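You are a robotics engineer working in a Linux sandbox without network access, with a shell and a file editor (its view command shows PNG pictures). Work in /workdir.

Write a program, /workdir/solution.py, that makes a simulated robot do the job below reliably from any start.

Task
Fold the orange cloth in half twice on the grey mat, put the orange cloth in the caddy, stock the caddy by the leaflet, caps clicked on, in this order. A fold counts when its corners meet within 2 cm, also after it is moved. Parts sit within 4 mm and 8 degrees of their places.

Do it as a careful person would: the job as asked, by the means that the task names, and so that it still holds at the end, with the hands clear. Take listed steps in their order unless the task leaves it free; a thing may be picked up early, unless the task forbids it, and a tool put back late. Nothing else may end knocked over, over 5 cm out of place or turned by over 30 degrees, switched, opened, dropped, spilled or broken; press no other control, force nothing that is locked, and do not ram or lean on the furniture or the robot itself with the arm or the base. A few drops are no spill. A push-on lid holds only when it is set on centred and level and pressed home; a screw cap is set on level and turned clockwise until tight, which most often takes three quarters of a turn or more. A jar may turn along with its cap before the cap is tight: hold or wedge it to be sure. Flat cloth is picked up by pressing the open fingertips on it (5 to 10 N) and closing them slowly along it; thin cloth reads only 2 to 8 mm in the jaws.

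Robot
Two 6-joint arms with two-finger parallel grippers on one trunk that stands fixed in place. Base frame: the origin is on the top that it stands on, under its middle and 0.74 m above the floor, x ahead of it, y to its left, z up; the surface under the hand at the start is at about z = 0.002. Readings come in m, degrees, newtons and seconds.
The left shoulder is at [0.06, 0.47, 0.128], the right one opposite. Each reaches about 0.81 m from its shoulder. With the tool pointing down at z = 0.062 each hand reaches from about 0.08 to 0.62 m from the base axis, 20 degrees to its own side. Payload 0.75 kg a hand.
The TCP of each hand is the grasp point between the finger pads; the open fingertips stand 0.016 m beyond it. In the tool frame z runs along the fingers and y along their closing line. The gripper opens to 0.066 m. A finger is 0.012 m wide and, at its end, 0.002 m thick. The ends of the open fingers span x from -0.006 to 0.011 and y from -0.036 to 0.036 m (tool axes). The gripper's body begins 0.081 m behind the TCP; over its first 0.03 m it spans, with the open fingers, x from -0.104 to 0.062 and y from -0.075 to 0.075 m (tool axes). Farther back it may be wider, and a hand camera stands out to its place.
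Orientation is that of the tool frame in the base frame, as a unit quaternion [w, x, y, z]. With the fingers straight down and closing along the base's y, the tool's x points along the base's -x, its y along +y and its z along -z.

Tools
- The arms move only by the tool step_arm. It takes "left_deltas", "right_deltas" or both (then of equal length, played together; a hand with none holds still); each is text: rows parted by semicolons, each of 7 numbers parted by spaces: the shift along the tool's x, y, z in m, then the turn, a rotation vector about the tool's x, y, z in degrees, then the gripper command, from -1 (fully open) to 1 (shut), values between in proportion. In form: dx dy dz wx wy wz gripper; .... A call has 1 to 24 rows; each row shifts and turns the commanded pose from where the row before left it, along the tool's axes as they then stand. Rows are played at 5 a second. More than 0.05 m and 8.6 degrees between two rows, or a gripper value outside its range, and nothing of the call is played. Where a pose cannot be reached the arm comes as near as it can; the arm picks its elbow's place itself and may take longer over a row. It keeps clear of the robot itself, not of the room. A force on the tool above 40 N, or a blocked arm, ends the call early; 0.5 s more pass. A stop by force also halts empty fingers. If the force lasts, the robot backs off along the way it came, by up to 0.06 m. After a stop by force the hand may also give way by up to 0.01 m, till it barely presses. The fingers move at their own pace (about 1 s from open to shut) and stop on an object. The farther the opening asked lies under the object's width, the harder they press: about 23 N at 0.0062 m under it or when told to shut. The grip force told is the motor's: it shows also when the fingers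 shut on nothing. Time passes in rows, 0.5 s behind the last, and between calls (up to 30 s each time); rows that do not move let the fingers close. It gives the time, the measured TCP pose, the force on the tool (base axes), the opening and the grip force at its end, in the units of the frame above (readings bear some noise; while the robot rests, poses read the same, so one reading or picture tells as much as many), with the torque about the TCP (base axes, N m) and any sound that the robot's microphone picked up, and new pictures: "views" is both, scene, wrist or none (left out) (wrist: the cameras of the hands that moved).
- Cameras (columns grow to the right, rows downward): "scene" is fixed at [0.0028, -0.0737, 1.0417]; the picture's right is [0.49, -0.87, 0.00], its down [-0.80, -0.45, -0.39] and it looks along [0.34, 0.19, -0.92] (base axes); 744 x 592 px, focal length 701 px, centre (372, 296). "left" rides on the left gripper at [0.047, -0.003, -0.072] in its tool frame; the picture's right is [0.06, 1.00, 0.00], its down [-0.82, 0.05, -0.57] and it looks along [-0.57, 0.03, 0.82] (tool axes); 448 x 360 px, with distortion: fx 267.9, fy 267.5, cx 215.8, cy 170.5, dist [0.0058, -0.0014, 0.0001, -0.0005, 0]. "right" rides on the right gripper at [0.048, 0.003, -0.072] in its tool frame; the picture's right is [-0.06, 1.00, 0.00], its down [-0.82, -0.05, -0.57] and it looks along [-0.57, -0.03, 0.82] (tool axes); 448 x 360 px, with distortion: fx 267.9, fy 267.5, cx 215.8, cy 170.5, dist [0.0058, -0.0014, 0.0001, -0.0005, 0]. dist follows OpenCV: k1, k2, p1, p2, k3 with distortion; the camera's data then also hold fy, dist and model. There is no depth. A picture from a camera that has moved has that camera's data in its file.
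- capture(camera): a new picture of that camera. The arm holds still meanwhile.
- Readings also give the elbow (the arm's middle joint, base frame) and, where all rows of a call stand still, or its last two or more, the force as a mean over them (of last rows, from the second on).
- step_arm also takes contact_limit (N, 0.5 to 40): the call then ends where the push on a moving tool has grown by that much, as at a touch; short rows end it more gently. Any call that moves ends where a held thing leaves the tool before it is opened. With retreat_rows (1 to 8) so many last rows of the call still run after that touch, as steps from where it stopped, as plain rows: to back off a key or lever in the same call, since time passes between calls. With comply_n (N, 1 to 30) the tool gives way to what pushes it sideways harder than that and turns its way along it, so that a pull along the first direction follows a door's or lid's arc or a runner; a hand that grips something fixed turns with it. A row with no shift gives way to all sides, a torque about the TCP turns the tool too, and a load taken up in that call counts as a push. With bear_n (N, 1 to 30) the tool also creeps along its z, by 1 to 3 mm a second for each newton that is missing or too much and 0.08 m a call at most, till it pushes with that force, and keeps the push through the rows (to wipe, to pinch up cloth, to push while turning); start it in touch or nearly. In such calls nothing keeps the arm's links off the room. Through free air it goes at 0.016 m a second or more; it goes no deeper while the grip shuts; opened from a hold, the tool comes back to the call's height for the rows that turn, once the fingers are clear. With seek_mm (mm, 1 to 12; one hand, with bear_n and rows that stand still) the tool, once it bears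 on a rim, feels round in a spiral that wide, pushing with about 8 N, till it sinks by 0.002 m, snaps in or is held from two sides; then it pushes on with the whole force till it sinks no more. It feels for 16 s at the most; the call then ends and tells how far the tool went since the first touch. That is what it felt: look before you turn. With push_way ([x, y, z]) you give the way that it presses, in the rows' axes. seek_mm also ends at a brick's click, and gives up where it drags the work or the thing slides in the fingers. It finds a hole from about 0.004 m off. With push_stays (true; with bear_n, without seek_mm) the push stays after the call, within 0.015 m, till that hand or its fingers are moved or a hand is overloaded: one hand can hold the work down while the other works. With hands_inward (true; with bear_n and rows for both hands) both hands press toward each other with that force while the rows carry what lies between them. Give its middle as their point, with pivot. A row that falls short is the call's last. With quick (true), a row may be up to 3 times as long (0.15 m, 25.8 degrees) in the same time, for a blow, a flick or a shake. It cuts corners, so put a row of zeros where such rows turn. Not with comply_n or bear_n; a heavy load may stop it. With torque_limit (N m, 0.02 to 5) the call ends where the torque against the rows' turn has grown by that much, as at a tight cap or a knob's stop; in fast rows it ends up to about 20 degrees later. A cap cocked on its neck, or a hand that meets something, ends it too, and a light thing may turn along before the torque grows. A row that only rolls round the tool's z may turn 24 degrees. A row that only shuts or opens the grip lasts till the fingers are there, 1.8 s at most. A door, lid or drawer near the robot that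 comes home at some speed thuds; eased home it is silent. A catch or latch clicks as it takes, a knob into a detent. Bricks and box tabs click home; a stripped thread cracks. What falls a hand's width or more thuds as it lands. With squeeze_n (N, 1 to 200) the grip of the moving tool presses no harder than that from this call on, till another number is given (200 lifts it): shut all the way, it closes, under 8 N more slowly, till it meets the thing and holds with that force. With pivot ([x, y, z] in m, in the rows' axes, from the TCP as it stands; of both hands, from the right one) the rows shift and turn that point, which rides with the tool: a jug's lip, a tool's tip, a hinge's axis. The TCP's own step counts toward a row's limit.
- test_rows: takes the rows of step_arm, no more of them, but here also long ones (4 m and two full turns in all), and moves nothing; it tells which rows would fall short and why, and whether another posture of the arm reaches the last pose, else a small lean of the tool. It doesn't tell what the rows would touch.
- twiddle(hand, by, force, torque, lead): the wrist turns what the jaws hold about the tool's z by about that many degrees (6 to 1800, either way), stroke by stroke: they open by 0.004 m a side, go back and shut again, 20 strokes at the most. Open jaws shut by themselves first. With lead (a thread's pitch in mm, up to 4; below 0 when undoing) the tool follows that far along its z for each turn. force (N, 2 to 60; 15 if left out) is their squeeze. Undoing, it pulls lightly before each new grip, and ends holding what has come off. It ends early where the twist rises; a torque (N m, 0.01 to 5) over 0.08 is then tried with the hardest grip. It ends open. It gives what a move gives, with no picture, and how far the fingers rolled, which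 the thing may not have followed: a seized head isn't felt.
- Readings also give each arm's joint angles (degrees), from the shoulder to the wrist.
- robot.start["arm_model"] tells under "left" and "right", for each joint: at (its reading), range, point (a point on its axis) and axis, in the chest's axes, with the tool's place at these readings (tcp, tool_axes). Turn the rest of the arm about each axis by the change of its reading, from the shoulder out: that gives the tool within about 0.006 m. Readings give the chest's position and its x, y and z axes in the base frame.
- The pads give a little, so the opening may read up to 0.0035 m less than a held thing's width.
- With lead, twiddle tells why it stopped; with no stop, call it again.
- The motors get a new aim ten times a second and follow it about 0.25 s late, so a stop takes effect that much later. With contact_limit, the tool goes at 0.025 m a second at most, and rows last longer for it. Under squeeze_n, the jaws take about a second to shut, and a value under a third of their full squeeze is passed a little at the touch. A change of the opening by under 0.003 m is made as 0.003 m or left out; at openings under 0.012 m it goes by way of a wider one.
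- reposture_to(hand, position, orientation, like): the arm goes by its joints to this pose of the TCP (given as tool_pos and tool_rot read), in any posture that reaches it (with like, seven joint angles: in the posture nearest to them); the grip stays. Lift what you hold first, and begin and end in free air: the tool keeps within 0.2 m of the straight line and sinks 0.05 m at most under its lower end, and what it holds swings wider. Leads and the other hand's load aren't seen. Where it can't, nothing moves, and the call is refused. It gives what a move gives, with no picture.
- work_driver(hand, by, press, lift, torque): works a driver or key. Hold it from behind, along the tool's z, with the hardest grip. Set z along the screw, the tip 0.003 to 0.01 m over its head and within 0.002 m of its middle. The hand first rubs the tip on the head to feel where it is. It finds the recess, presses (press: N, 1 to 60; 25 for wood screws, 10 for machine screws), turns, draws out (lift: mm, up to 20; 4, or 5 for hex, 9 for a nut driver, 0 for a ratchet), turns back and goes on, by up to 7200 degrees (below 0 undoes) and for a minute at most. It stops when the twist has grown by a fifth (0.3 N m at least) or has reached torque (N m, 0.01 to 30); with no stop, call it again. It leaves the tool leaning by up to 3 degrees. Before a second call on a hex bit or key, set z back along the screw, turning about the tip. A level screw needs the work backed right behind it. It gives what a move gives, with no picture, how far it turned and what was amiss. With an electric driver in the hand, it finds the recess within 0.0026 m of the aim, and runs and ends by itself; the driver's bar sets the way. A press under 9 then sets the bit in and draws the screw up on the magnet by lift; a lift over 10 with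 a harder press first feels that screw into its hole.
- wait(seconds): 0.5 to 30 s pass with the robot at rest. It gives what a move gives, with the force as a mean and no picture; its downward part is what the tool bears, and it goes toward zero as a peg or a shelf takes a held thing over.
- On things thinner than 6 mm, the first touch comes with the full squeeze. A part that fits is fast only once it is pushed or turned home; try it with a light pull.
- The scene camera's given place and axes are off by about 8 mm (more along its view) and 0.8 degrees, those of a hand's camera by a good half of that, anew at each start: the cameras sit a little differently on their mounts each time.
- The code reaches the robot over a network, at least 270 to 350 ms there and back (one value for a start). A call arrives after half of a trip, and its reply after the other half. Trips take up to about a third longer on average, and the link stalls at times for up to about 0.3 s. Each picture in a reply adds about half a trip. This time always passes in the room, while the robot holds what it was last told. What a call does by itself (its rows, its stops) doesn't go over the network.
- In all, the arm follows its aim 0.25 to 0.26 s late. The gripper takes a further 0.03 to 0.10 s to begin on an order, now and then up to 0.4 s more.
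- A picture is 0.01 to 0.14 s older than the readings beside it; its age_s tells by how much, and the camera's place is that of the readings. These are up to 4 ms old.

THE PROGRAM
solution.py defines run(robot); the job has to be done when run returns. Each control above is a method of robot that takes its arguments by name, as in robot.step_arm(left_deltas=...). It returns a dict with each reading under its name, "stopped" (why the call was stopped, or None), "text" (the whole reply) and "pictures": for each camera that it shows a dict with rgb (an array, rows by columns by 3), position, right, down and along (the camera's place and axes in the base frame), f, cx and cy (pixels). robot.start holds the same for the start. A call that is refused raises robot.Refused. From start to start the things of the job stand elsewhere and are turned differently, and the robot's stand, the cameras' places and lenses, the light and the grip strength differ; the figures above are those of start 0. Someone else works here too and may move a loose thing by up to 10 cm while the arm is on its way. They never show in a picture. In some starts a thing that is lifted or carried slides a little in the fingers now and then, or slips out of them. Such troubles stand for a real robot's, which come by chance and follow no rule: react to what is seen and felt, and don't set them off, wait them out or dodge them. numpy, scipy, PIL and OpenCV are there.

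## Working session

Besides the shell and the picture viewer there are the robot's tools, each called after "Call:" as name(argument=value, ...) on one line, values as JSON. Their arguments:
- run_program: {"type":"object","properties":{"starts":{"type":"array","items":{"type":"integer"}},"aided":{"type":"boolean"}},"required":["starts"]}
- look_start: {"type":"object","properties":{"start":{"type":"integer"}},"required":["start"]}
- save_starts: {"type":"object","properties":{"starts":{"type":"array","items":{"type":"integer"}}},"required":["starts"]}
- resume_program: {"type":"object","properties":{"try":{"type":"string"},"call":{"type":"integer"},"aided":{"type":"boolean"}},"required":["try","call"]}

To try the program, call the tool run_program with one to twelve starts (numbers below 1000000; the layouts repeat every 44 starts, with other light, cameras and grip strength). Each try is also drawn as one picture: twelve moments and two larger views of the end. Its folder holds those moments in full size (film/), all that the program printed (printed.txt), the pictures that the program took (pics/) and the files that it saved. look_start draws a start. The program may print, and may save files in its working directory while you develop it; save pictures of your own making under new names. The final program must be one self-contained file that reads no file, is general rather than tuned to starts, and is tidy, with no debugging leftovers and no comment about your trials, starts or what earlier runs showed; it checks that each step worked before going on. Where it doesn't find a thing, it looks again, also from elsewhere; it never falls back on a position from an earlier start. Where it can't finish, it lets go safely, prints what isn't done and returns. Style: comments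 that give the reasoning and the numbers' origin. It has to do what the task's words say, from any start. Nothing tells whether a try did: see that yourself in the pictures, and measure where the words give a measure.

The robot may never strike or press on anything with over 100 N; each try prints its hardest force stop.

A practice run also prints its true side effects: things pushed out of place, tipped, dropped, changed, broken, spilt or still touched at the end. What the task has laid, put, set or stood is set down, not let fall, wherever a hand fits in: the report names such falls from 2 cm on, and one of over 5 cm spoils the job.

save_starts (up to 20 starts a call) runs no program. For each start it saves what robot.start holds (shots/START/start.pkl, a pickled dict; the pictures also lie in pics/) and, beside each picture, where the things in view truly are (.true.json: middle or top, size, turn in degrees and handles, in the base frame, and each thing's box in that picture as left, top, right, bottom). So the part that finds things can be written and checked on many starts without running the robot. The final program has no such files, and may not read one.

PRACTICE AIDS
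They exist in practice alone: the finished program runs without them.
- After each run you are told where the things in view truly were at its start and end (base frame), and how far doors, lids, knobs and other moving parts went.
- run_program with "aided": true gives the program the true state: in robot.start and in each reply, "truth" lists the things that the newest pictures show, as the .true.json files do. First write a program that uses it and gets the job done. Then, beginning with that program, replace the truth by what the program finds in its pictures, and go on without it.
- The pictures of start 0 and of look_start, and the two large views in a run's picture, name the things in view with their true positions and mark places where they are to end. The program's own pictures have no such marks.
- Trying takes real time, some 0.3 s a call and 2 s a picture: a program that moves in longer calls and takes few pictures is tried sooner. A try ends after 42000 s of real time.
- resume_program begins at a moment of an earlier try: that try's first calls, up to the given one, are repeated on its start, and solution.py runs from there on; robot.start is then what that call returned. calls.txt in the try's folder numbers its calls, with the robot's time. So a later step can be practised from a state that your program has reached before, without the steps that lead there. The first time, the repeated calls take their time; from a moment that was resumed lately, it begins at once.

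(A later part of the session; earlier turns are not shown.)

View /workdir/dev/v/a.png

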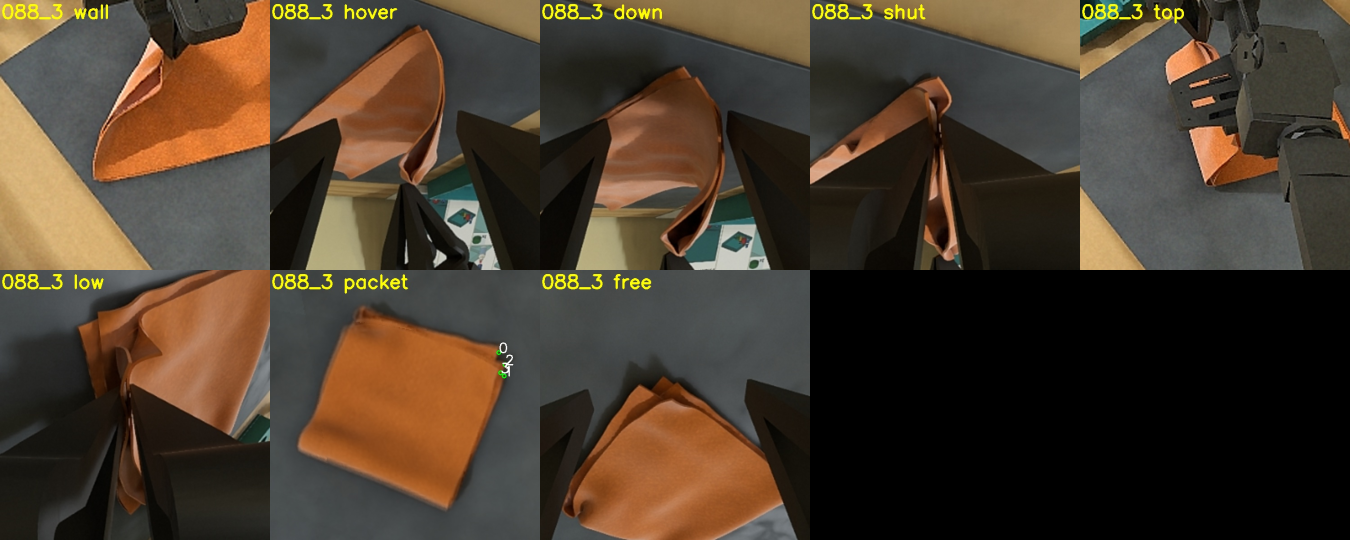

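```bash
cd /workdir; cat src/g_cloth.py src/g_fold.py
```

```text
# ---------------------------------------------------------------------------------------------
# Handling the cloth
# ---------------------------------------------------------------------------------------------

PINCH = 0.032       # a narrower pinch raises too low a pleat to hold
WEDGE = 0.062
# The headings along which the two folds are laid. They bring the corner that holds all four layers
# nearest to the left hand, which alone reaches the caddy.
STRIP_WAY, PACKET_WAY = 68, 182
LEANS = range(-30, 46, 5)
BANKS = (0, -15, 15, -30, 30, -45, 45)


def raised(stance, z):
    """Poses with the lowest corner of the fingertips, which are 0.01 wide, at this height."""
    return {side: tip_pose(at_height(tip, z + 0.005 * abs(np.sin(np.radians(angles[1])))), angles)
            for side, (tip, angles) in stance.items()}


def one_step(poses):
    return {side: [pose] for side, pose in poses.items()}


def shifted(arms, side, shift):
    p, R = arms.pose(side)
    return p + shift, R


def rise(arms, sides, height=0.05):
    return arms.move_all({side: [shifted(arms, side, UP * 0.02), shifted(arms, side, UP * height)]
                          for side in sides}, step=0.012)


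def downward(arms, side, force=5):
    """The options with which a call presses straight down; 5 N take hold of cloth."""
    return {"bear_n": force, "push_way": (-arms.pose(side)[1][2]).round(4).tolist()}


def lower(arms, stance, top):
    """Bring the fingertips to just over the cloth; the arms are too stiff to go further unfelt."""
    arms.move_all(one_step(raised(stance, top + 0.012)), step=0.01, rest=1)
    arms.settle(raised(stance, top + 0.008), 0.0015)
    arms.move_all(one_step(raised(stance, top + 0.004)), rest=1)


def come_down(arms, sheet, stance, opening, top=CLOTH_Z, at_hems=False):
    """Lower the hands after a close look. Gives the stance as that mends it, or None if the cloth is gone.

    Only hands at a flat hem are mended: the camera looks aslant, and so misplaces what is raised.
    """
    arms.jaws.update(dict.fromkeys(stance, opening))
    travel(arms, raised(stance, top + 0.05), look=True)
    mended = {}
    for side, (tip, angles) in stance.items():
        view = arms.view(side)
        shift = sheet.shift_in(view, tip) if at_hems else 0
        if shift is None or not sheet.still_in(view, tip):
            dbg("## GONE")  #DBG
            return None
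        mended[side] = tip + shift, angles
    lower(arms, mended, top)
    return mended


def slide(arms, side, shift):
    """Drag the layer on top by this much and lift off. The soft arm lags, so it is led on by its readings."""
    goal, opening = arms.tip(side) + shift, arms.jaws[side]
    for first in (True, False, False, False):
        short = at_height(goal - arms.tip(side), 0)
        if first or short @ unit(shift) > 0.002:
            track = arms.track({side: [shifted(arms, side, short + unit(shift) * 0.004)]}, 0.005)[side]
            arms.play({side: [(arms.joints(side), opening)] * 4 * first + track + track[-1:]}, **downward(arms, side, 2))
    dbg("slid", (shift * 1e3).round(), ((arms.tip(side) - goal) * 1e3).round())  #DBG
    rise(arms, [side])


def holds_cloth(arms, side):
    """One layer reads 0.0012, a pleat 0.002 and more, and empty fingers less than 0.0005."""
    return arms.opening(side) > 0.001


def pinch(arms, side, place, inward, top, attempts=3):
    """Press and shut the lowered fingers. Where the edge slides out of them, they try further in."""
    (tip, angles), opening = place, arms.jaws[side]
    for attempt in range(attempts):
        if attempt:
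            arms.jaws[side] = opening
            rise(arms, [side], 0.025)
            lower(arms, {side: (tip + toward(inward) * 0.003 * attempt, angles)}, top)
        arms.play({side: [(arms.joints(side), opening)] * 5}, squeeze_n=200, **downward(arms, side))
        # Under a limit to their squeeze the jaws shut within the one row.
        arms.play({side: [(arms.joints(side), 0)]}, squeeze_n=20, **downward(arms, side))
        dbg("pinch", side, arms.opening(side))  #DBG
        if holds_cloth(arms, side):
            return True
    return False


def lift(arms, stance):
    """Lift the pinched cloth a little. Says whether all hands hold it; if not, all let go."""
    if all(holds_cloth(arms, side) for side in stance):
        arms.move_all(one_step(raised(stance, 0.04)), step=0.008, tied=True)
        if all(holds_cloth(arms, side) for side in stance):
            return True
    dbg("## MISS", [arms.opening(side) for side in stance])  #DBG
    arms.move_all(one_step(raised(stance, 0.014)), step=0.008, tied=True)
    let_go(arms, stance)
    return False


def take(arms, sheet, stance, opening, top=CLOTH_Z, at_hems=False):
    """Come down, pinch and lift. Says whether all hands hold the cloth."""
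    stance = come_down(arms, sheet, stance, opening, top, at_hems)
    if not stance:
        return False
    for side, place in stance.items():
        pinch(arms, side, place, heading(sheet.middle - place[0]), top)
    return lift(arms, stance)


def let_go(arms, sides, opening=0.026):
    arms.set_jaws(dict.fromkeys(sides, opening), rows=2)
    rise(arms, sides)


def swung(before, after):
    """Routes from stance to stance. Two hands go round their middle, which keeps the cloth taut."""
    steps = np.linspace(0, 1, 7)
    routes = {side: between(side, tip_pose(*before[side]), tip_pose(*after[side]), steps) for side in after}
    if len(routes) == 2:
        tips = [np.array([p + R @ TIP for p, R in routes[side]]) for side in SHOULDER]
        lines = tips[0] - tips[1]
        slack = (np.linspace(norm(lines[0]), norm(lines[-1]), len(steps)) - norm(lines))[:, None] * unit(lines)
        for side, sign in zip(SHOULDER, (1, -1)):
            routes[side] = [(p + sign * gap / 2, R) for (p, R), gap in zip(routes[side], slack)]
    return {side: route[1:] for side, route in routes.items()}


def lay(arms, plan, opening=0.026):
    """Follow a plan of plan_laying() and let go. If one hand loses the cloth, the other lays it down."""
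    paces = [(0.015, 2), (0.015, 4)] + [(0.012, 0)] * (len(plan) - 4) + [(0.006, 1)]   # the rests calm its swing
    for k, (step, rest) in enumerate(paces, 1):
        routes = swung(plan[1], plan[2]) if k == 2 else {side: [tip_pose(*place)] for side, place in plan[k].items()}
        if not (arms.move_all(routes, step=step, rest=rest, tied=True)
                or arms.move_all({side: route[-1:] for side, route in routes.items()}, step=step, rest=rest, tied=True)):
            dbg("## STOP", arms.reply["stopped"])  #DBG
            break
        dbg_leg(arms, k)  #DBG
    dbg("laid with", [arms.opening(side) for side in plan[0]], [arms.reply[side + "_contact_force"] for side in plan[0]])  #DBG
    let_go(arms, plan[0], opening)


def corner_choices(corner, along, across):
    """Pinches at a corner with the pleat along one edge, so that it sends no wave into the cloth."""
    tip = corner + toward(along) * 0.009 + toward(across) * (PINCH / 2 + 0.004)
    return [(2 * abs(off), tip, (along + flip + off, lean, 0))
            for flip in (0, 180) for off in range(-48, 49, 8) for lean in LEANS]


def edge_choices(edge, inward):
    """Pinches whose pleat runs inward from an edge."""
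    return [(3 * abs(off), edge + toward(inward) * 0.01, (inward + flip + off, lean, 0))
            for flip in (0, 180) for off in (0, -6, 6, -12, 12) for lean in LEANS]


def margin_choices(edge, inward, inset, leans):
    """The same from outside, leaning so that only the fingertips' outer corners touch, at this inset."""
    return [(0, edge + toward(inward) * (inset + 0.005 * np.cos(np.radians(lean))), (inward, lean, 0)) for lean in leans]


def carried(room, before, tips, yaws):
    """The next stance: at these places, at about these yaws and tilted as need be.

    No wrist may pass the end of its range: it would roll back the long way and wring the cloth.
    """
    choices = {}
    for side, (_, (yaw, *tilt)) in before.items():
        roll = wrist_roll(side, before[side]) - (yaws[side] - yaw)
        places = [(2 * abs(off) + np.hypot(lean - tilt[0], bank - tilt[1]), tips[side], (yaws[side] + off, lean, bank))
                  for off in (0, -12, 12, -24, 24) for lean in LEANS for bank in {tilt[1], *BANKS}]
        choices[side] = [choice for choice in places if abs(wrist_roll(side, choice[1:]) - roll) < 130]
    return best_stance(room, choices, 0)


def glide(length, drag):
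    """Stops (way still to go, height) that brush a hanging cloth's hem on the mat and lay it down.

    The hands go further than they sink, by drag, which sweeps the hem back and pulls it straight.
    """
    return [(length + drag, length + 0.02), (length - 0.025, length - 0.03), (0.012, 0.03), (0, 0.014)]


def plan_laying(room, choices, opening, ends, turns, way, stops):
    """Stances that pinch the cloth, lift it straight up, turn it and go along way to the ends, or None."""
    for stance in good_stances(room, choices, opening, (0, 0.05)):
        yaws = {side: angles[0] for side, (_, angles) in stance.items()}
        legs = [({side: at_height(tip, stops[0][1]) for side, (tip, _) in stance.items()}, yaws)]
        legs += [({side: at_height(end - toward(way) * back, z) for side, end in ends.items()},
                  {side: yaws[side] + turns[side] for side in stance}) for back, z in stops]
        plan = [stance]
        for tips, turned in legs:
            plan.append(plan[-1] and carried(room, plan[-1], tips, turned))
        dbg_plan(plan)  #DBG
        if plan[-1]:
            return plan
    return None
# ---------------------------------------------------------------------------------------------
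# Spreading and folding
# ---------------------------------------------------------------------------------------------

def spread(arms, room, sheet, handled):
    """Hang the cloth by two neighbouring corners and lay it out, so that it trails as it lay.

    Gives the way that it was laid, 1 for ahead and -1 for back, or 0 if no such corners are in reach.
    handled: where the last tries pinched it or left its held corners; others are tried first.
    """
    options = []
    for doubt, ends in sheet.hems():
        for (left, right), way in zip(itertools.permutations(ends), (-1, 1)):
            turn = abs(wrap(heading(left[0] - right[0]) - 90))
            again = [sum(norm(corner - p) < 0.03 for p in handled) for corner, _, _ in ends]
            if turn < 100:
                options.append((doubt + turn / 10 + 30 * sum(again) + 150 * min(again), way, {"left": left, "right": right}))
    for doubt, way, corners in sorted((option for option in options if option[0] < 330), key=lambda option: option[0])[:6]:
        # The hem is held a little taut, and laid 0.02 beyond its place, which the tug takes back.
        ends = {side: work_place(room.world) + [way * (SIDE / 2 + 0.02), sign * (SIDE / 2 - 0.007), 0]
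                for side, sign in zip(SHOULDER, (1, -1))}
        choices = {side: corner_choices(at_height(p, CLOTH_Z), along, across) for side, (p, along, across) in corners.items()}
        turns = {side: wrap(along - corners[side][1]) for side, along in zip(SHOULDER, (-90, 90))}
        plan = plan_laying(room, choices, PINCH, ends, turns, 90 - 90 * way, glide(SIDE - 0.03, 0.04))
        if plan:
            dbg_pair(doubt, corners, way)  #DBG
            if take(arms, sheet, plan[0], PINCH):
                lay(arms, plan, 0.034)
                handled[:] = ends.values()
            else:
                handled += [corner for corner, _, _ in corners.values()]
            return way
    return 0


def toss(arms, room, sheet, count):
    """Hang the cloth by one point and draw it out over the mat, which turns other corners up."""
    place = work_place(room.world)
    points = [sheet.rim[k] + toward(inward) * 0.03 for _, k, inward in sheet.peaks()[:4]] + [sheet.middle]
    for way, p, side in itertools.product(np.roll([-60, 70, -90, 40], -count), points, ("right", "left")):
        choices = [(0, at_height(p, CLOTH_Z), (yaw, lean, 0)) for yaw in range(-180, 180, 20) for lean in LEANS]
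        plan = plan_laying(room, {side: choices}, PINCH, {side: place + toward(way) * 0.13}, {side: 0}, way, glide(0.28, 0))
        if plan:
            dbg("## toss", side)  #DBG
            if take(arms, sheet, plan[0], PINCH):
                lay(arms, plan, 0.034)
            return
    raise Trouble("the cloth lies out of reach")


def tug(arms, room, sheet, way):
    """Draw the cloth by two corners ahead (way 1) or back (-1); that unrolls the hem which trails.

    Shut fingertips do it by friction, as a pinch would roll another hem. They also go apart as far
    as the corners are short of the cloth's width. Says whether the corners are in reach.
    """
    frame = sheet.frame(0)
    outward = {"left": 90 - 45 * way, "right": 45 * way - 90}
    corners = {side: sheet.nearest(frame[k] + toward(outward[side]) * 0.02)
               for side, k in zip(SHOULDER, (0, 3) if way > 0 else (1, 2))}
    across = corners["left"] - corners["right"]
    apart = unit(across) * np.clip(SIDE + 0.001 - norm(across), 0, 0.03) / 2
    stance = best_stance(room, {side: [(0, at_height(p - toward(outward[side]) * 0.016, CLOTH_Z), (yaw, lean, 0))
                                       for yaw in range(0, 360, 20) for lean in LEANS]
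                                for side, p in corners.items()}, 0, (0, 0.05))
    dbg_plan([stance])  #DBG
    if stance and come_down(arms, sheet, stance, 0):
        tracks = arms.track({side: [shifted(arms, side, toward(0) * way * 0.05 + apart * sign)]
                             for side, sign in zip(SHOULDER, (1, -1))}, 0.008)
        arms.play({side: [(arms.joints(side), 0)] * 4 + track + track[-1:] for side, track in tracks.items()}, bear_n=4)
        rise(arms, stance)
    return bool(stance)


def plan_fold(room, choices, middle, way, drag):
    """Both ends of the crease to be are pinched, so that the cloth hangs doubled, and it is laid down so.

    The crease ends up through middle, facing that way.
    """
    line = choices["left"][0][1] - choices["right"][0][1]
    turn = wrap(way + 90 - heading(line), 180)
    ends = {side: middle + sign * rot_z(turn) @ line / 2 for side, sign in zip(SHOULDER, (1, -1))}
    return plan_laying(room, choices, PINCH, ends, dict.fromkeys(SHOULDER, turn), way, glide(SIDE / 2, drag))


def fold_first(arms, room, sheet):
    frame = sheet.frame(0)
    points = {side: (frame[near] + frame[far]) / 2
              for side, near, far in (("left", 1, 0), ("right", 2, 3))}
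    choices = {}
    for side, other in itertools.permutations(points):
        inward = heading(points[other] - points[side])
        edge = sheet.edge(points[side] + toward(inward) * 0.05, inward + 180)
        choices[side] = edge_choices(at_height(edge, CLOTH_Z), inward)
    plan = plan_fold(room, choices, work_place(room.world) + [0.03, 0.1, 0], STRIP_WAY, 0.05)
    if plan and take(arms, sheet, plan[0], PINCH, at_hems=True):
        lay(arms, plan)


def bare_hem(arms, hem, crease, inward):
    """Slide the strip's upper layer back till the lower one shows 0.01 wide. Gives its hem, or None.

    The upper layer mostly overhangs by about 0.007. It is also slid a little toward the end that
    will lie at the bottom, where it has the longest way round the second crease.
    """
    for attempt in range(4):
        arms.jaws["right"] = PINCH
        travel(arms, raised({"right": (hem + toward(inward) * 0.01, (inward, 20, 0))}, 0.045), look=True)
        outline, upper = hems_in(arms.view("right"), hem, inward + 180)
        if outline - upper > 0.008:
            return hem - toward(inward) * outline
        back = 0.011 - outline + upper if outline > upper else 0.007 if attempt else 0.014
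        stance = {"right": (crease + toward(inward) * -0.035, (inward, 10, 0))}
        arms.jaws["right"] = FULL_OPENING
        travel(arms, raised(stance, 0.04))
        lower(arms, stance, 0.007)
        slide(arms, "right", toward(inward) * back + toward(inward + 90) * 0.004 * (attempt == 0))
        dbg_rel(arms, "slid")  #DBG
    return None


def fold_second(arms, room, sheet):
    """A pinch takes only the layer on top, so the open side is held by the lower layer's bared hem.

    Drawn outward, that pleat runs across the strip, and the upper layer rides on it. The left hand
    takes its end by the very edge; further in it would gather more of the upper layer than of the lower.
    """
    frame = sheet.frame(STRIP_WAY)
    open_side, closed_side = (frame[1] + frame[2]) / 2, (frame[0] + frame[3]) / 2
    inward = heading(closed_side - open_side)
    hem, crease = (at_height(sheet.edge(p - toward(way) * 0.05, way), CLOTH_Z)
                   for p, way in ((open_side, inward + 180), (closed_side, inward)))
    dbg_rel(arms, "start", inward)  #DBG
    hem = bare_hem(arms, hem, crease, inward)
    if hem is None:
        return
    dbg_ends(arms, frame[1:3], [inward - 45, inward + 45], "end")  #DBG
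    draw = toward(inward) * -0.025
    choices = {"left": margin_choices(crease + draw, inward + 180, -0.004, range(15, 50, 5)),
               "right": margin_choices(hem + draw, inward, 0.003, (20,))}
    plan = plan_fold(room, choices, work_place(room.world) + [-0.1, 0.06, 0], PACKET_WAY, 0.07)
    if not plan:
        return
    left, right = ({side: plan[0][side]} for side in SHOULDER)
    before = {side: (tip - draw, angles) for side, (tip, angles) in plan[0].items()}
    arms.jaws.update(left=0.04, right=PINCH)
    travel(arms, raised(before, 0.05))
    lower(arms, {"right": before["right"]}, 0.003)
    dbg_snap(arms, "down")  #DBG
    if pinch(arms, "right", before["right"], inward, 0.003, 1):
        arms.move_all(one_step(raised({"right": before["right"]}, 0.012)), tied=True)
        arms.move_all(one_step(raised(right, 0.025)), step=0.006, rest=1, tied=True)
        dbg_snap(arms, "pulled"); dbg_rel(arms, "pulled")  #DBG
        arms.move_all(one_step(raised(left, 0.05)), look=True)
        dbg_snap(arms, "L hover", "left")  #DBG
        lower(arms, left, 0.005)
        pinch(arms, "left", left["left"], inward + 180, 0.005, 4)
        dbg_rel(arms, "L shut")  #DBG
    if lift(arms, plan[0]):
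        lay(arms, plan)
    dbg_rel(arms, "laid", PACKET_WAY - 90)  #DBG


def flaws(sheet, way, length, width):
    """How far the sides are off a rectangle's, and how far its corners lie off the outline."""
    sides, gaps = sheet.shape(way)
    return sides - [length, width, length, width], gaps


def is_flat(sheet):
    sides, gaps = flaws(sheet, 0, SIDE, SIDE)
    return sheet.area > 0.98 and np.abs(sides - 0.002).max() < 0.007 and gaps.max() < 0.008


def is_strip(sheet):
    sides, gaps = flaws(sheet, STRIP_WAY, SIDE / 2 + 0.003, SIDE)
    return 0.48 < sheet.area < 0.57 and np.abs(sides - [0, 0.004, 0, 0.004]).max() < 0.018 and gaps.max() < 0.017


def is_packet(sheet):
    sides, gaps = flaws(sheet, PACKET_WAY, SIDE / 2, SIDE / 2)
    return 0.23 < sheet.area < 0.3 and np.abs(sides).max() < 0.014 and gaps.max() < 0.014


def flatten(arms, room, count):
    """Spread and tug the cloth till it lies flat and square. Gives it as it then lies."""
    way, areas, handled = 0, [], []
    for _ in range(14):
        sheet = look_at_cloth(arms)
        dbg_look(arms, sheet, 0)  #DBG
        if is_flat(sheet):
            return sheet
        # Tugs go to and fro, the first against the way it was laid, as long as two of them gain anything.
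        areas.append(sheet.area)
        if way and sheet.area > 0.86 and (len(areas) < 4 or len(areas) < 6 and areas[-1] > areas[-3] + 0.015):
            way = -way
            if tug(arms, room, sheet, way):
                continue
        way, areas = spread(arms, room, sheet, handled), []
        if not way:
            toss(arms, room, sheet, next(count))
    raise Trouble("the cloth could not be spread")


def is_stowed(sheet, world):
    """Whether it lies within the tray's walls, still about a quarter of the cloth in size."""
    beyond = np.abs(world.own("caddy", sheet.rim) - TRAY_MIDDLE)[:, :2] - TRAY_HALF
    dbg("beyond", beyond.max(0))  #DBG
    return beyond.max() < 0.01 and 0.19 < sheet.area < 0.31


def stow(arms, room, sheet):
    """Carry the packet by the corner where both creases meet, and lay it along a diagonal of the tray.

    The fingers close on that corner from outside, so no layer is dragged over another, and the
    four free corners all hang straight below it.
    """
    _, free, _, closed = sheet.frame(PACKET_WAY)
    diagonal, inset = heading(closed - free), 0.024
    length = norm(closed - free) - inset
    choices = [(abs(off), at_height(closed - toward(diagonal) * inset, MAT_TOP), (diagonal + flip + off, lean, 0))
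               for flip in (0, 180) for off in (0, -10, 10) for lean in LEANS]
    first = wrap(heading(room.world.pose("caddy")[1][:, 0]) + 45 - diagonal, 90)
    for turn in sorted(first + np.array([-90, 0, 90]), key=abs):
        end = room.world.point("caddy", TRAY_MIDDLE) + toward(diagonal + turn) * (length - 0.103)
        stops = [(length + 0.015, length + 0.07)] + glide(length, 0.015)
        plan = plan_laying(room, {"left": choices}, WEDGE, {"left": end}, {"left": turn}, diagonal + turn, stops)
        if plan:
            travel(arms, {"right": PARKED["right"]})
            if take(arms, sheet, plan[0], WEDGE, MAT_TOP):
                lay(arms, plan)
            return


def fold_and_stow(arms, room):
    """Each step starts from what a look finds; after a poor one the cloth is spread out again."""
    count = itertools.count()
    for _ in range(1):
        sheet = flatten(arms, room, count)
        for lies_ready, step in ((is_flat, fold_first), (is_strip, fold_second), (is_packet, stow)):
            for _ in range(3):
                if lies_ready(sheet):
                    step(arms, room, sheet)
                    sheet = look_at_cloth(arms, step is stow)
                    dbg_look(arms, sheet, [fold_first, fold_second, stow].index(step) + 1)  #DBG
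                    if step is fold_second: dbg_ends(arms, sheet.frame(PACKET_WAY)[1:2], [PACKET_WAY - 45], 'free')  #DBG
                    if step is stow and is_stowed(sheet, room.world):
                        return
        break  #DBG
        toss(arms, room, sheet, next(count))
    raise Trouble("the cloth is not folded and in the caddy")
```

```bash
cd /workdir; cat src/f_sheet.py src/d_room.py
```

```text
# ---------------------------------------------------------------------------------------------
# Seeing the cloth
# ---------------------------------------------------------------------------------------------

SIDE = 0.278        # of the cloth, as it measures lying flat
CLOTH_Z = 0.004     # the top of one layer on the mat


class Sheet:
    """The cloth's outline as the views show it at the height of an edge that lies on the mat."""

    @classmethod
    def seen_in(cls, views, middle, z=CLOTH_Z):
        """The largest orange thing round this place, or None."""
        grid = Map(middle - 0.36, middle + 0.36, 0.001)
        masks, seen = zip(*(grid.warp(view, view.orange(), z) for view in views))
        share = (np.array(masks) * seen).sum(0) / np.maximum(np.sum(seen, 0), 1)
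        found = blobs(share > 0.5, 5000)
        dbg_views(views)  #DBG
        return cls(grid, ndimage.binary_fill_holes(found[0]), share, np.any(seen, 0)) if found else None

    def __init__(self, grid, mask, share, seen):
        self.grid, self.mask, self.share = grid, mask, share
        self.unseen = np.sum(grow(mask, 3) & ~seen)
        self.area = self.mask.sum() * self.grid.cell ** 2 / SIDE ** 2
        self.middle = self.grid.to_table(np.argwhere(self.mask).mean(0)[::-1], 0)
        rim = max(cv2.findContours(self.mask.astype(np.uint8), cv2.RETR_EXTERNAL, cv2.CHAIN_APPROX_NONE)[0], key=len)
        self.yaw = cv2.minAreaRect(rim)[2]
        # The outline runs anticlockwise, with a point for each mm.
        rim = ndimage.gaussian_filter1d(rim[::-1, 0].astype(float), 1, 0, mode="wrap")
        run = np.r_[0, np.cumsum(norm(np.diff(rim, axis=0)))]
        self.rim = self.grid.to_table(np.stack([np.interp(np.arange(run[-1]), run, c) for c in rim.T], 1), 0)

    def border(self, way):
        """The straight line along the side that faces about this way, as (point, outward heading)."""
        way += wrap(self.yaw - way, 90)
        offsets = self.rim - self.middle
        out, along = offsets @ toward(way), offsets @ toward(way + 90)
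        keep = (out > 0) & (np.abs(along) < 0.75 * np.abs(along).max())
        fit = least_squares(lambda line: line[0] + line[1] * along[keep] - out[keep], [np.median(out[keep]), 0],
                            loss="cauchy", f_scale=0.001).x
        return self.middle + toward(way) * fit[0], way - np.degrees(np.arctan(fit[1]))

    def frame(self, way):
        """Where the four borders meet, anticlockwise from the corner ahead and to the left."""
        lines = [self.border(way + 90 * k) for k in range(4)]
        normals = np.array([toward(h)[:2] for _, h in lines])
        reach = np.array([p @ toward(h) for p, h in lines])
        return np.array([at_height(np.linalg.solve(normals[[k, k - 3]], reach[[k, k - 3]]), 0) for k in range(4)])

    def shape(self, way):
        """The frame's sides, and how far each of its corners lies off the outline."""
        frame = self.frame(way)
        return norm(frame - np.roll(frame, -1, 0)), np.array([norm(self.nearest(p) - p) for p in frame])

    def shift_in(self, view, near):
        """How a close view has the straight edge at this place shifted, or None if it is not there."""
        along = unit(np.roll(self.rim, -3, 0) - np.roll(self.rim, 3, 0))
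        points = self.rim + UP * CLOTH_Z
        keep = np.flatnonzero((norm(self.rim - at_height(near, 0)) < 0.05) & view.sees(points))[::2]
        points, outward = points[keep], np.cross(along[keep], UP)
        i, found, _ = view.find_edges(points, along[keep], outward, -view.tealness, 18, 0.15)
        beyond = ((view.on_plane(found, CLOTH_Z) - points[i]) * outward[i]).sum(1)
        if len(i) == 0 or np.sum(np.abs(beyond - np.median(beyond)) < 0.003) < 0.35 * len(keep):
            return None
        dbg("shift %.1f" % (np.median(beyond) * 1e3), np.sum(np.abs(beyond - np.median(beyond)) < 0.003), len(keep))  #DBG
        return unit(outward.sum(0)) * np.median(beyond)

    def still_in(self, view, near):
        """Whether a close view has most of the cloth round this place where it was."""
        points = self.grid.points(CLOTH_Z)[::2, ::2]
        inside = grow(self.mask, -5)[::2, ::2] & (norm(points - near) < 0.035) & view.sees(points)
        orange = sample(view.orange(), view.pixels(points[inside]), 0, False) > 0
        dbg("still", orange.sum(), inside.sum())  #DBG
        return orange.sum() >= 0.6 * inside.sum()

    def nearest(self, p):
        return self.rim[np.argmin(norm(self.rim - at_height(p, 0)))]

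    def edge(self, p, way):
        """Where a line from p leaves the cloth, as a mean over the width of a pinch."""
        offsets = self.rim - at_height(p, 0)
        near = (np.abs(offsets @ toward(way + 90)) < 0.016) & (offsets @ toward(way) > 0)
        return at_height(p, 0) + toward(way) * np.median(offsets[near] @ toward(way))

    def peaks(self):
        """Points of the outline that may be corners: (doubt, index in the outline, inward heading).

        A corner that lies free is sharp, square and at the same place in all views; the end of a
        fold is blunter, and as it stands higher the views disagree about it.
        """
        def chords(mm):
            return [unit(np.roll(self.rim, -sign * mm, 0) - self.rim) for sign in (1, -1)]

        def angles(mm):
            ahead, behind = chords(mm)
            return np.degrees(np.arctan2(np.cross(ahead, behind)[:, 2], (ahead * behind).sum(1))) % 360

        fine, mid, coarse = angles(5), angles(11), angles(22)
        disputed = ndimage.uniform_filter(4 * self.share * (1 - self.share), 21)
        result = []
        for k in np.flatnonzero((mid == ndimage.minimum_filter1d(mid, 31, mode="wrap")) & (mid < 145)):
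            doubt = max(0, fine[k] - 105) + abs(mid[k] - 92) / 2 + abs(coarse[k] - 88) / 2
            doubt += 200 * sample(disputed, self.grid.to_cells(self.rim[k:k + 1]))[0]
            result.append((doubt, k, heading(sum(chords(22))[k])))
        return sorted(result)

    def hems(self):
        """Pairs of peaks that may be the ends of one hem, as (doubt, [(corner, along the hem, across it)] * 2).

        Between neighbouring corners the outline is no longer than the hem and winds little; on
        its way to the opposite corner it has to get round a third one.
        """
        ways = np.roll(self.rim, -8, 0) - np.roll(self.rim, 8, 0)
        ways = np.degrees(np.arctan2(ways[:, 1], ways[:, 0]))
        winding = np.abs(wrap(np.roll(ways, -1) - ways))
        result = []
        for (doubt, i, inward), (other_doubt, j, other_inward) in itertools.permutations(self.peaks()[:8], 2):
            between_them = np.arange(i, i + (j - i) % len(self.rim)) % len(self.rim)
            chord = self.rim[j] - self.rim[i]
            if 0.1 < norm(chord) < SIDE + 0.012 and len(between_them) < 0.55 * len(self.rim):
                ends = (self.rim[i], inward - 45, inward + 45), (self.rim[j], other_inward + 45, other_inward - 45)
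                askew = abs(wrap(ends[0][1] - heading(chord))) + abs(wrap(ends[1][1] - heading(-chord)))
                doubts = (doubt, other_doubt, askew / 6, winding[between_them[18:-18]].sum() / 5,
                          max(0, len(between_them) - 1000 * SIDE) / 2, 300 * max(0, 0.18 - norm(chord)))
                dbg_hem(ends, doubts)  #DBG
                result.append((sum(doubts), ends))
        return sorted(result, key=lambda hem: hem[0])


def hems_in(view, near, outward):
    """How far out from a place the outline lies, and the hem of a layer on top that ends short of it.

    Seen from outside, that hem is a thin dark line. Both may run a little askew.
    """
    out, along = np.arange(-0.035, 0.025, 0.00025), np.arange(-0.035, 0.036, 0.001)[:, None]
    falls, lines = [], []
    for slope in np.arange(-0.2, 0.21, 0.02):
        points = near + (out + slope * along)[..., None] * toward(outward) + along[..., None] * toward(outward + 90)
        seen, pixels = view.sees(points), view.pixels(points)
        tealness, light = ((sample(image, pixels) * seen).sum(0) / np.maximum(seen.sum(0), 1) for image in (view.tealness, view.light))
        enough = ndimage.minimum_filter1d(seen.sum(0), 13) > 20
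        falls.append((np.roll(tealness, -4) - np.roll(tealness, 4)) * enough)
        lines.append((np.minimum(np.roll(light, -5), np.roll(light, 5)) - light) * enough)
    outline = out[6 + np.argmax(np.max(falls, 0)[6:-6])]
    darkness = np.max(lines, 0) * (out < outline - 0.0025) * (out > max(out[6], outline - 0.028))
    dbg("hems %.1f %.1f %.3f" % (outline * 1e3, out[darkness.argmax()] * 1e3, darkness.max()), np.sort(darkness[np.abs(out - out[darkness.argmax()]) > .003])[-1].round(3))  #DBG
    return outline, out[darkness.argmax()] if darkness.max() > 0.02 else outline


def work_place(world):
    """Where the cloth is spread: as far left as the mat, the caddy and the right hand's reach allow."""
    x, y, _ = world.pose("mat")[0]
    caddy = world.point("caddy", box_points(BLOCK[0], TRAY[1], 1))[:, 1].min()
    return np.array([x - 0.035, min(0.03, y + MAT_HALF[0] - 0.004, caddy - 0.02) - SIDE / 2 - 0.016, 0])


def look_at_cloth(arms, caddy_first=False):
    """Three views from nearly straight above, turned so that the fingers hide different parts.

    If they miss some of the cloth, more are added from round about.
    """
    arms.jaws.update(dict.fromkeys(SHOULDER, FULL_OPENING))
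    place, tray, views = work_place(arms.world), arms.world.point("caddy", TRAY_MIDDLE), []
    on_mat = [("right", place + [*offset, 0]) for offset in ((0.03, 0), (0.03, 0.1), (0, -0.12), (-0.08, 0.03))]
    at_caddy = [("left", tray + [*offset, 0]) for offset in ((0, 0), (-0.1, -0.08))]
    for side, target in at_caddy + on_mat if caddy_first else on_mat + at_caddy:
        others, fresh = {other: PARKED[other] for other in SHOULDER if other != side}, []
        for turn in (60, 0, -60):
            pose = looking_at(target, heading(target - SHOULDER[side]) + turn, -20, 0.245)
            if reachable(side, *pose):
                travel(arms, {side: pose, **({} if fresh else others)}, look=True)
                fresh.append(arms.view(side))
        arms.world.adjust(fresh, ("mat", "caddy"), CLOSE)
        views += fresh
        sheet = Sheet.seen_in(views, target)
        if sheet and sheet.unseen < 150:
            break
    if not sheet:
        raise Trouble("the cloth was not found")
    return sheet
# ---------------------------------------------------------------------------------------------
# Keeping clear of things
# ---------------------------------------------------------------------------------------------


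def box_points(low, high, spacing=0.014):
    ticks = [np.linspace(a, b, 2 + int((b - a) / spacing)) for a, b in zip(low, high)]
    grid = np.stack(np.meshgrid(*ticks), -1).reshape(-1, 3)
    return grid[((grid == low) | (grid == high)).any(1)]


def box_distance(points, low, high):
    beyond = np.maximum(low - points, points - high)
    return norm(np.maximum(beyond, 0)) + np.minimum(beyond.max(-1), 0)


def post_distance(points, foot, radius, height):
    """Distance from an upright cylinder."""
    out, up = norm(points[..., :2] - foot[:2]) - radius, points[..., 2] - foot[2] - height
    return np.hypot(np.maximum(out, 0), np.maximum(up, 0)) + np.minimum(np.maximum(out, up), 0)


# Pictures show the gripper's body as a cross within its stated box: the fingers' rail, a housing
# on a stalk, the camera opposite it, and the wrist behind them (tool frame).
HAND_BOXES = np.array([[[-0.035, -0.075, -0.125], [0.035, 0.075, -0.081]],
                       [[-0.106, -0.027, -0.145], [-0.035, 0.027, -0.081]],
                       [[0.035, -0.013, -0.1], [0.064, 0.013, -0.065]],
                       [[-0.038, -0.038, -0.24], [0.038, 0.038, -0.125]]])
BODY_POINTS = np.vstack([box_points(*box) for box in HAND_BOXES])
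FOREARM_RADIUS = 0.045


def finger_points(opening):
    """Points round both fingers, which widen from their ends as finger_lines() tells."""
    back = np.linspace(0, 0.09, 16)[:, None, None]
    across, out = np.linspace(0, 1, 5)[:, None], np.linspace(0, 1, 3)
    x = (0.0074 + 0.18 * back) * across + np.maximum(-0.0028 - 0.363 * back, -0.033) * (1 - across)
    y = opening / 2 + np.minimum(0.002 + 0.511 * back, 0.042) * out
    finger = np.stack(np.broadcast_arrays(x, y, TIP[2] - back), -1).reshape(-1, 3)
    return np.vstack([finger, finger * [1, -1, 1]])


def forearm_points(side, pose):
    elbow, wrist = forward(side, inverse(side, *pose))[2][2:4]
    return np.linspace(elbow, wrist, 9)


def hands_gap(poses):
    """The room between the two hands and their forearms."""
    gaps = []
    for side, other in itertools.permutations(poses):
        (p, R), (q, S) = poses[side], poses[other]
        for points, radius in ((p + BODY_POINTS[::2] @ R.T, 0), (forearm_points(side, (p, R)), FOREARM_RADIUS)):
            gaps += [box_distance((points - q) @ S, *box).min() - radius for box in HAND_BOXES]
    left, right = (forearm_points(side, poses[side]) for side in SHOULDER)
    return min(*gaps, norm(left[:, None] - right).min() - 2 * FOREARM_RADIUS)


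class Room:
    """What stands on the table."""

    def __init__(self, world):
        self.world = world
        self.feet, self.stocked = {}, {}    # of the parts: on the table, and in the caddy's frame

    def parts(self):
        return {**self.feet, **{name: self.world.point("caddy", own) for name, own in self.stocked.items()}}

    def on_table(self, p):
        """Whether a part can stand here: beside the caddy, short of the leaflet, within reach."""
        return (box_distance(self.world.own("caddy", p), BLOCK[0], TRAY[1]) > 0.003
                and -0.08 < p[0] < self.world.pose("mat")[0][0] + 0.21
                and 0.09 < norm((p - SHOULDER["left"])[:2]) < 0.68)

    def distance(self, points, skip=()):
        # The leaflet leans back by 36 degrees from about the mat's far edge, on the caddy's side.
        mat = self.world.pose("mat")[0]
        leaflet = np.maximum((mat[0] + 0.168 - points[:, 0]) * 0.81 + points[:, 2] * 0.59,
                             mat[1] + 0.21 - points[:, 1])
        found = [leaflet, mat[0] + 0.36 - points[:, 0], post_distance(points, np.zeros(3), 0.045, 1)]
        found += [post_distance(points, shoulder, 0.075, 0.06) for shoulder in SHOULDER.values()]
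        own = self.world.own("caddy", points)
        inside_tray = (TRAY_HALF - np.abs(own - TRAY_MIDDLE)[:, :2]).min(1)
        found += [box_distance(own, *BLOCK), np.maximum(box_distance(own, *TRAY), inside_tray)]
        for name, foot in self.parts().items():
            if name not in skip:
                found += [post_distance(points, foot, *post) for post in PARTS[name].posts]
        return np.min(found, 0)

    def clearance(self, pose, opening, skip=()):
        """The least room round the hand. The table counts only for what is not a finger."""
        p, R = pose
        body, fingers = p + BODY_POINTS @ R.T, p + finger_points(opening) @ R.T
        return min(body[:, 2].min(), self.distance(np.vstack([body, fingers]), skip).min())


def tip_pose(tip, angles):
    """The TCP pose that has the fingertips' end at this place; angles as tool_rot() takes them."""
    R = tool_rot(*angles)
    return tip - R @ TIP, R


def strain(side, pose):
    """A cost, in the measure of degrees of tilt, that grows as the elbow straightens."""
    return 3 * max(0, 62 - inverse(side, *pose)[2]) if reachable(side, *pose) else np.inf


def wrist_roll(side, place):
    return inverse(side, *tip_pose(*place))[5]


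def stances(room, side, choices, opening, rises=(0,), skip=(), most=30):
    """The usable ones among (cost, fingertip place, angles), best first, also when so much higher."""
    rated = [(cost + np.hypot(*angles[1:]) + max(strain(side, tip_pose(tip + UP * h, angles)) for h in rises),
              tip, angles) for cost, tip, angles in choices]
    usable = []
    for cost, tip, angles in sorted(rated, key=lambda choice: choice[0]):
        if cost == np.inf or len(usable) == most:
            break
        clear = min(room.clearance(tip_pose(tip + UP * h, angles), opening, skip) for h in rises)
        if clear > 0.008:
            usable.append((cost + 3000 * max(0, 0.022 - clear), tip, angles))
    return sorted(usable, key=lambda choice: choice[0])


def good_stances(room, choices, opening, rises=(0,)):
    """For one hand or two that leave each other room: {side: (fingertip place, angles)}, best first.

    There is one for each way round that the wrists can be rolled.
    """
    each = [[(cost, place, wrist_roll(side, place) > 0)
             for cost, *place in stances(room, side, options, opening, rises, most=60)]
            for side, options in choices.items()]
    given = set()
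    for together in sorted(itertools.product(*each), key=lambda pair: sum(choice[0] for choice in pair)):
        _, places, rolls = zip(*together)
        poses = {side: tip_pose(*place) for side, place in zip(choices, places)}
        if rolls not in given and (len(poses) == 1 or hands_gap(poses) > 0.02):
            given.add(rolls)
            yield dict(zip(choices, places))


def best_stance(room, choices, opening, rises=(0,)):
    return next(good_stances(room, choices, opening, rises), None)


def aloft(side, pose):
    """The pose lifted to the safe height, and drawn toward the shoulder if that overstretches the arm."""
    p, R = at_height(pose[0], max(pose[0][2], SAFE_Z)), pose[1]
    while inverse(side, p, R)[2] < 42:
        p = p + 0.005 * unit(at_height(SHOULDER[side] - p, 0))
    return p, R


def travel(arms, goals, look=False):
    """Up to the safe height, across and down. A hand that would be in the way is parked first."""
    def routes(ends):
        return {side: [aloft(side, arms.pose(side)), aloft(side, end), end] for side, end in ends.items()}

    def roomy(ends):
        ways = {side: [arms.pose(side)] * 9 for side in SHOULDER}
        ways.update({side: between(side, *route[:2], np.linspace(0.2, 1, 8)) + route[2:]
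                     for side, route in routes(ends).items()})
        return all(hands_gap(dict(zip(ways, poses))) > 0.015 for poses in zip(*ways.values()))

    if not roomy(goals):
        arms.move_all(routes(PARKED))
    return arms.move_all(routes(goals), look=look)
```

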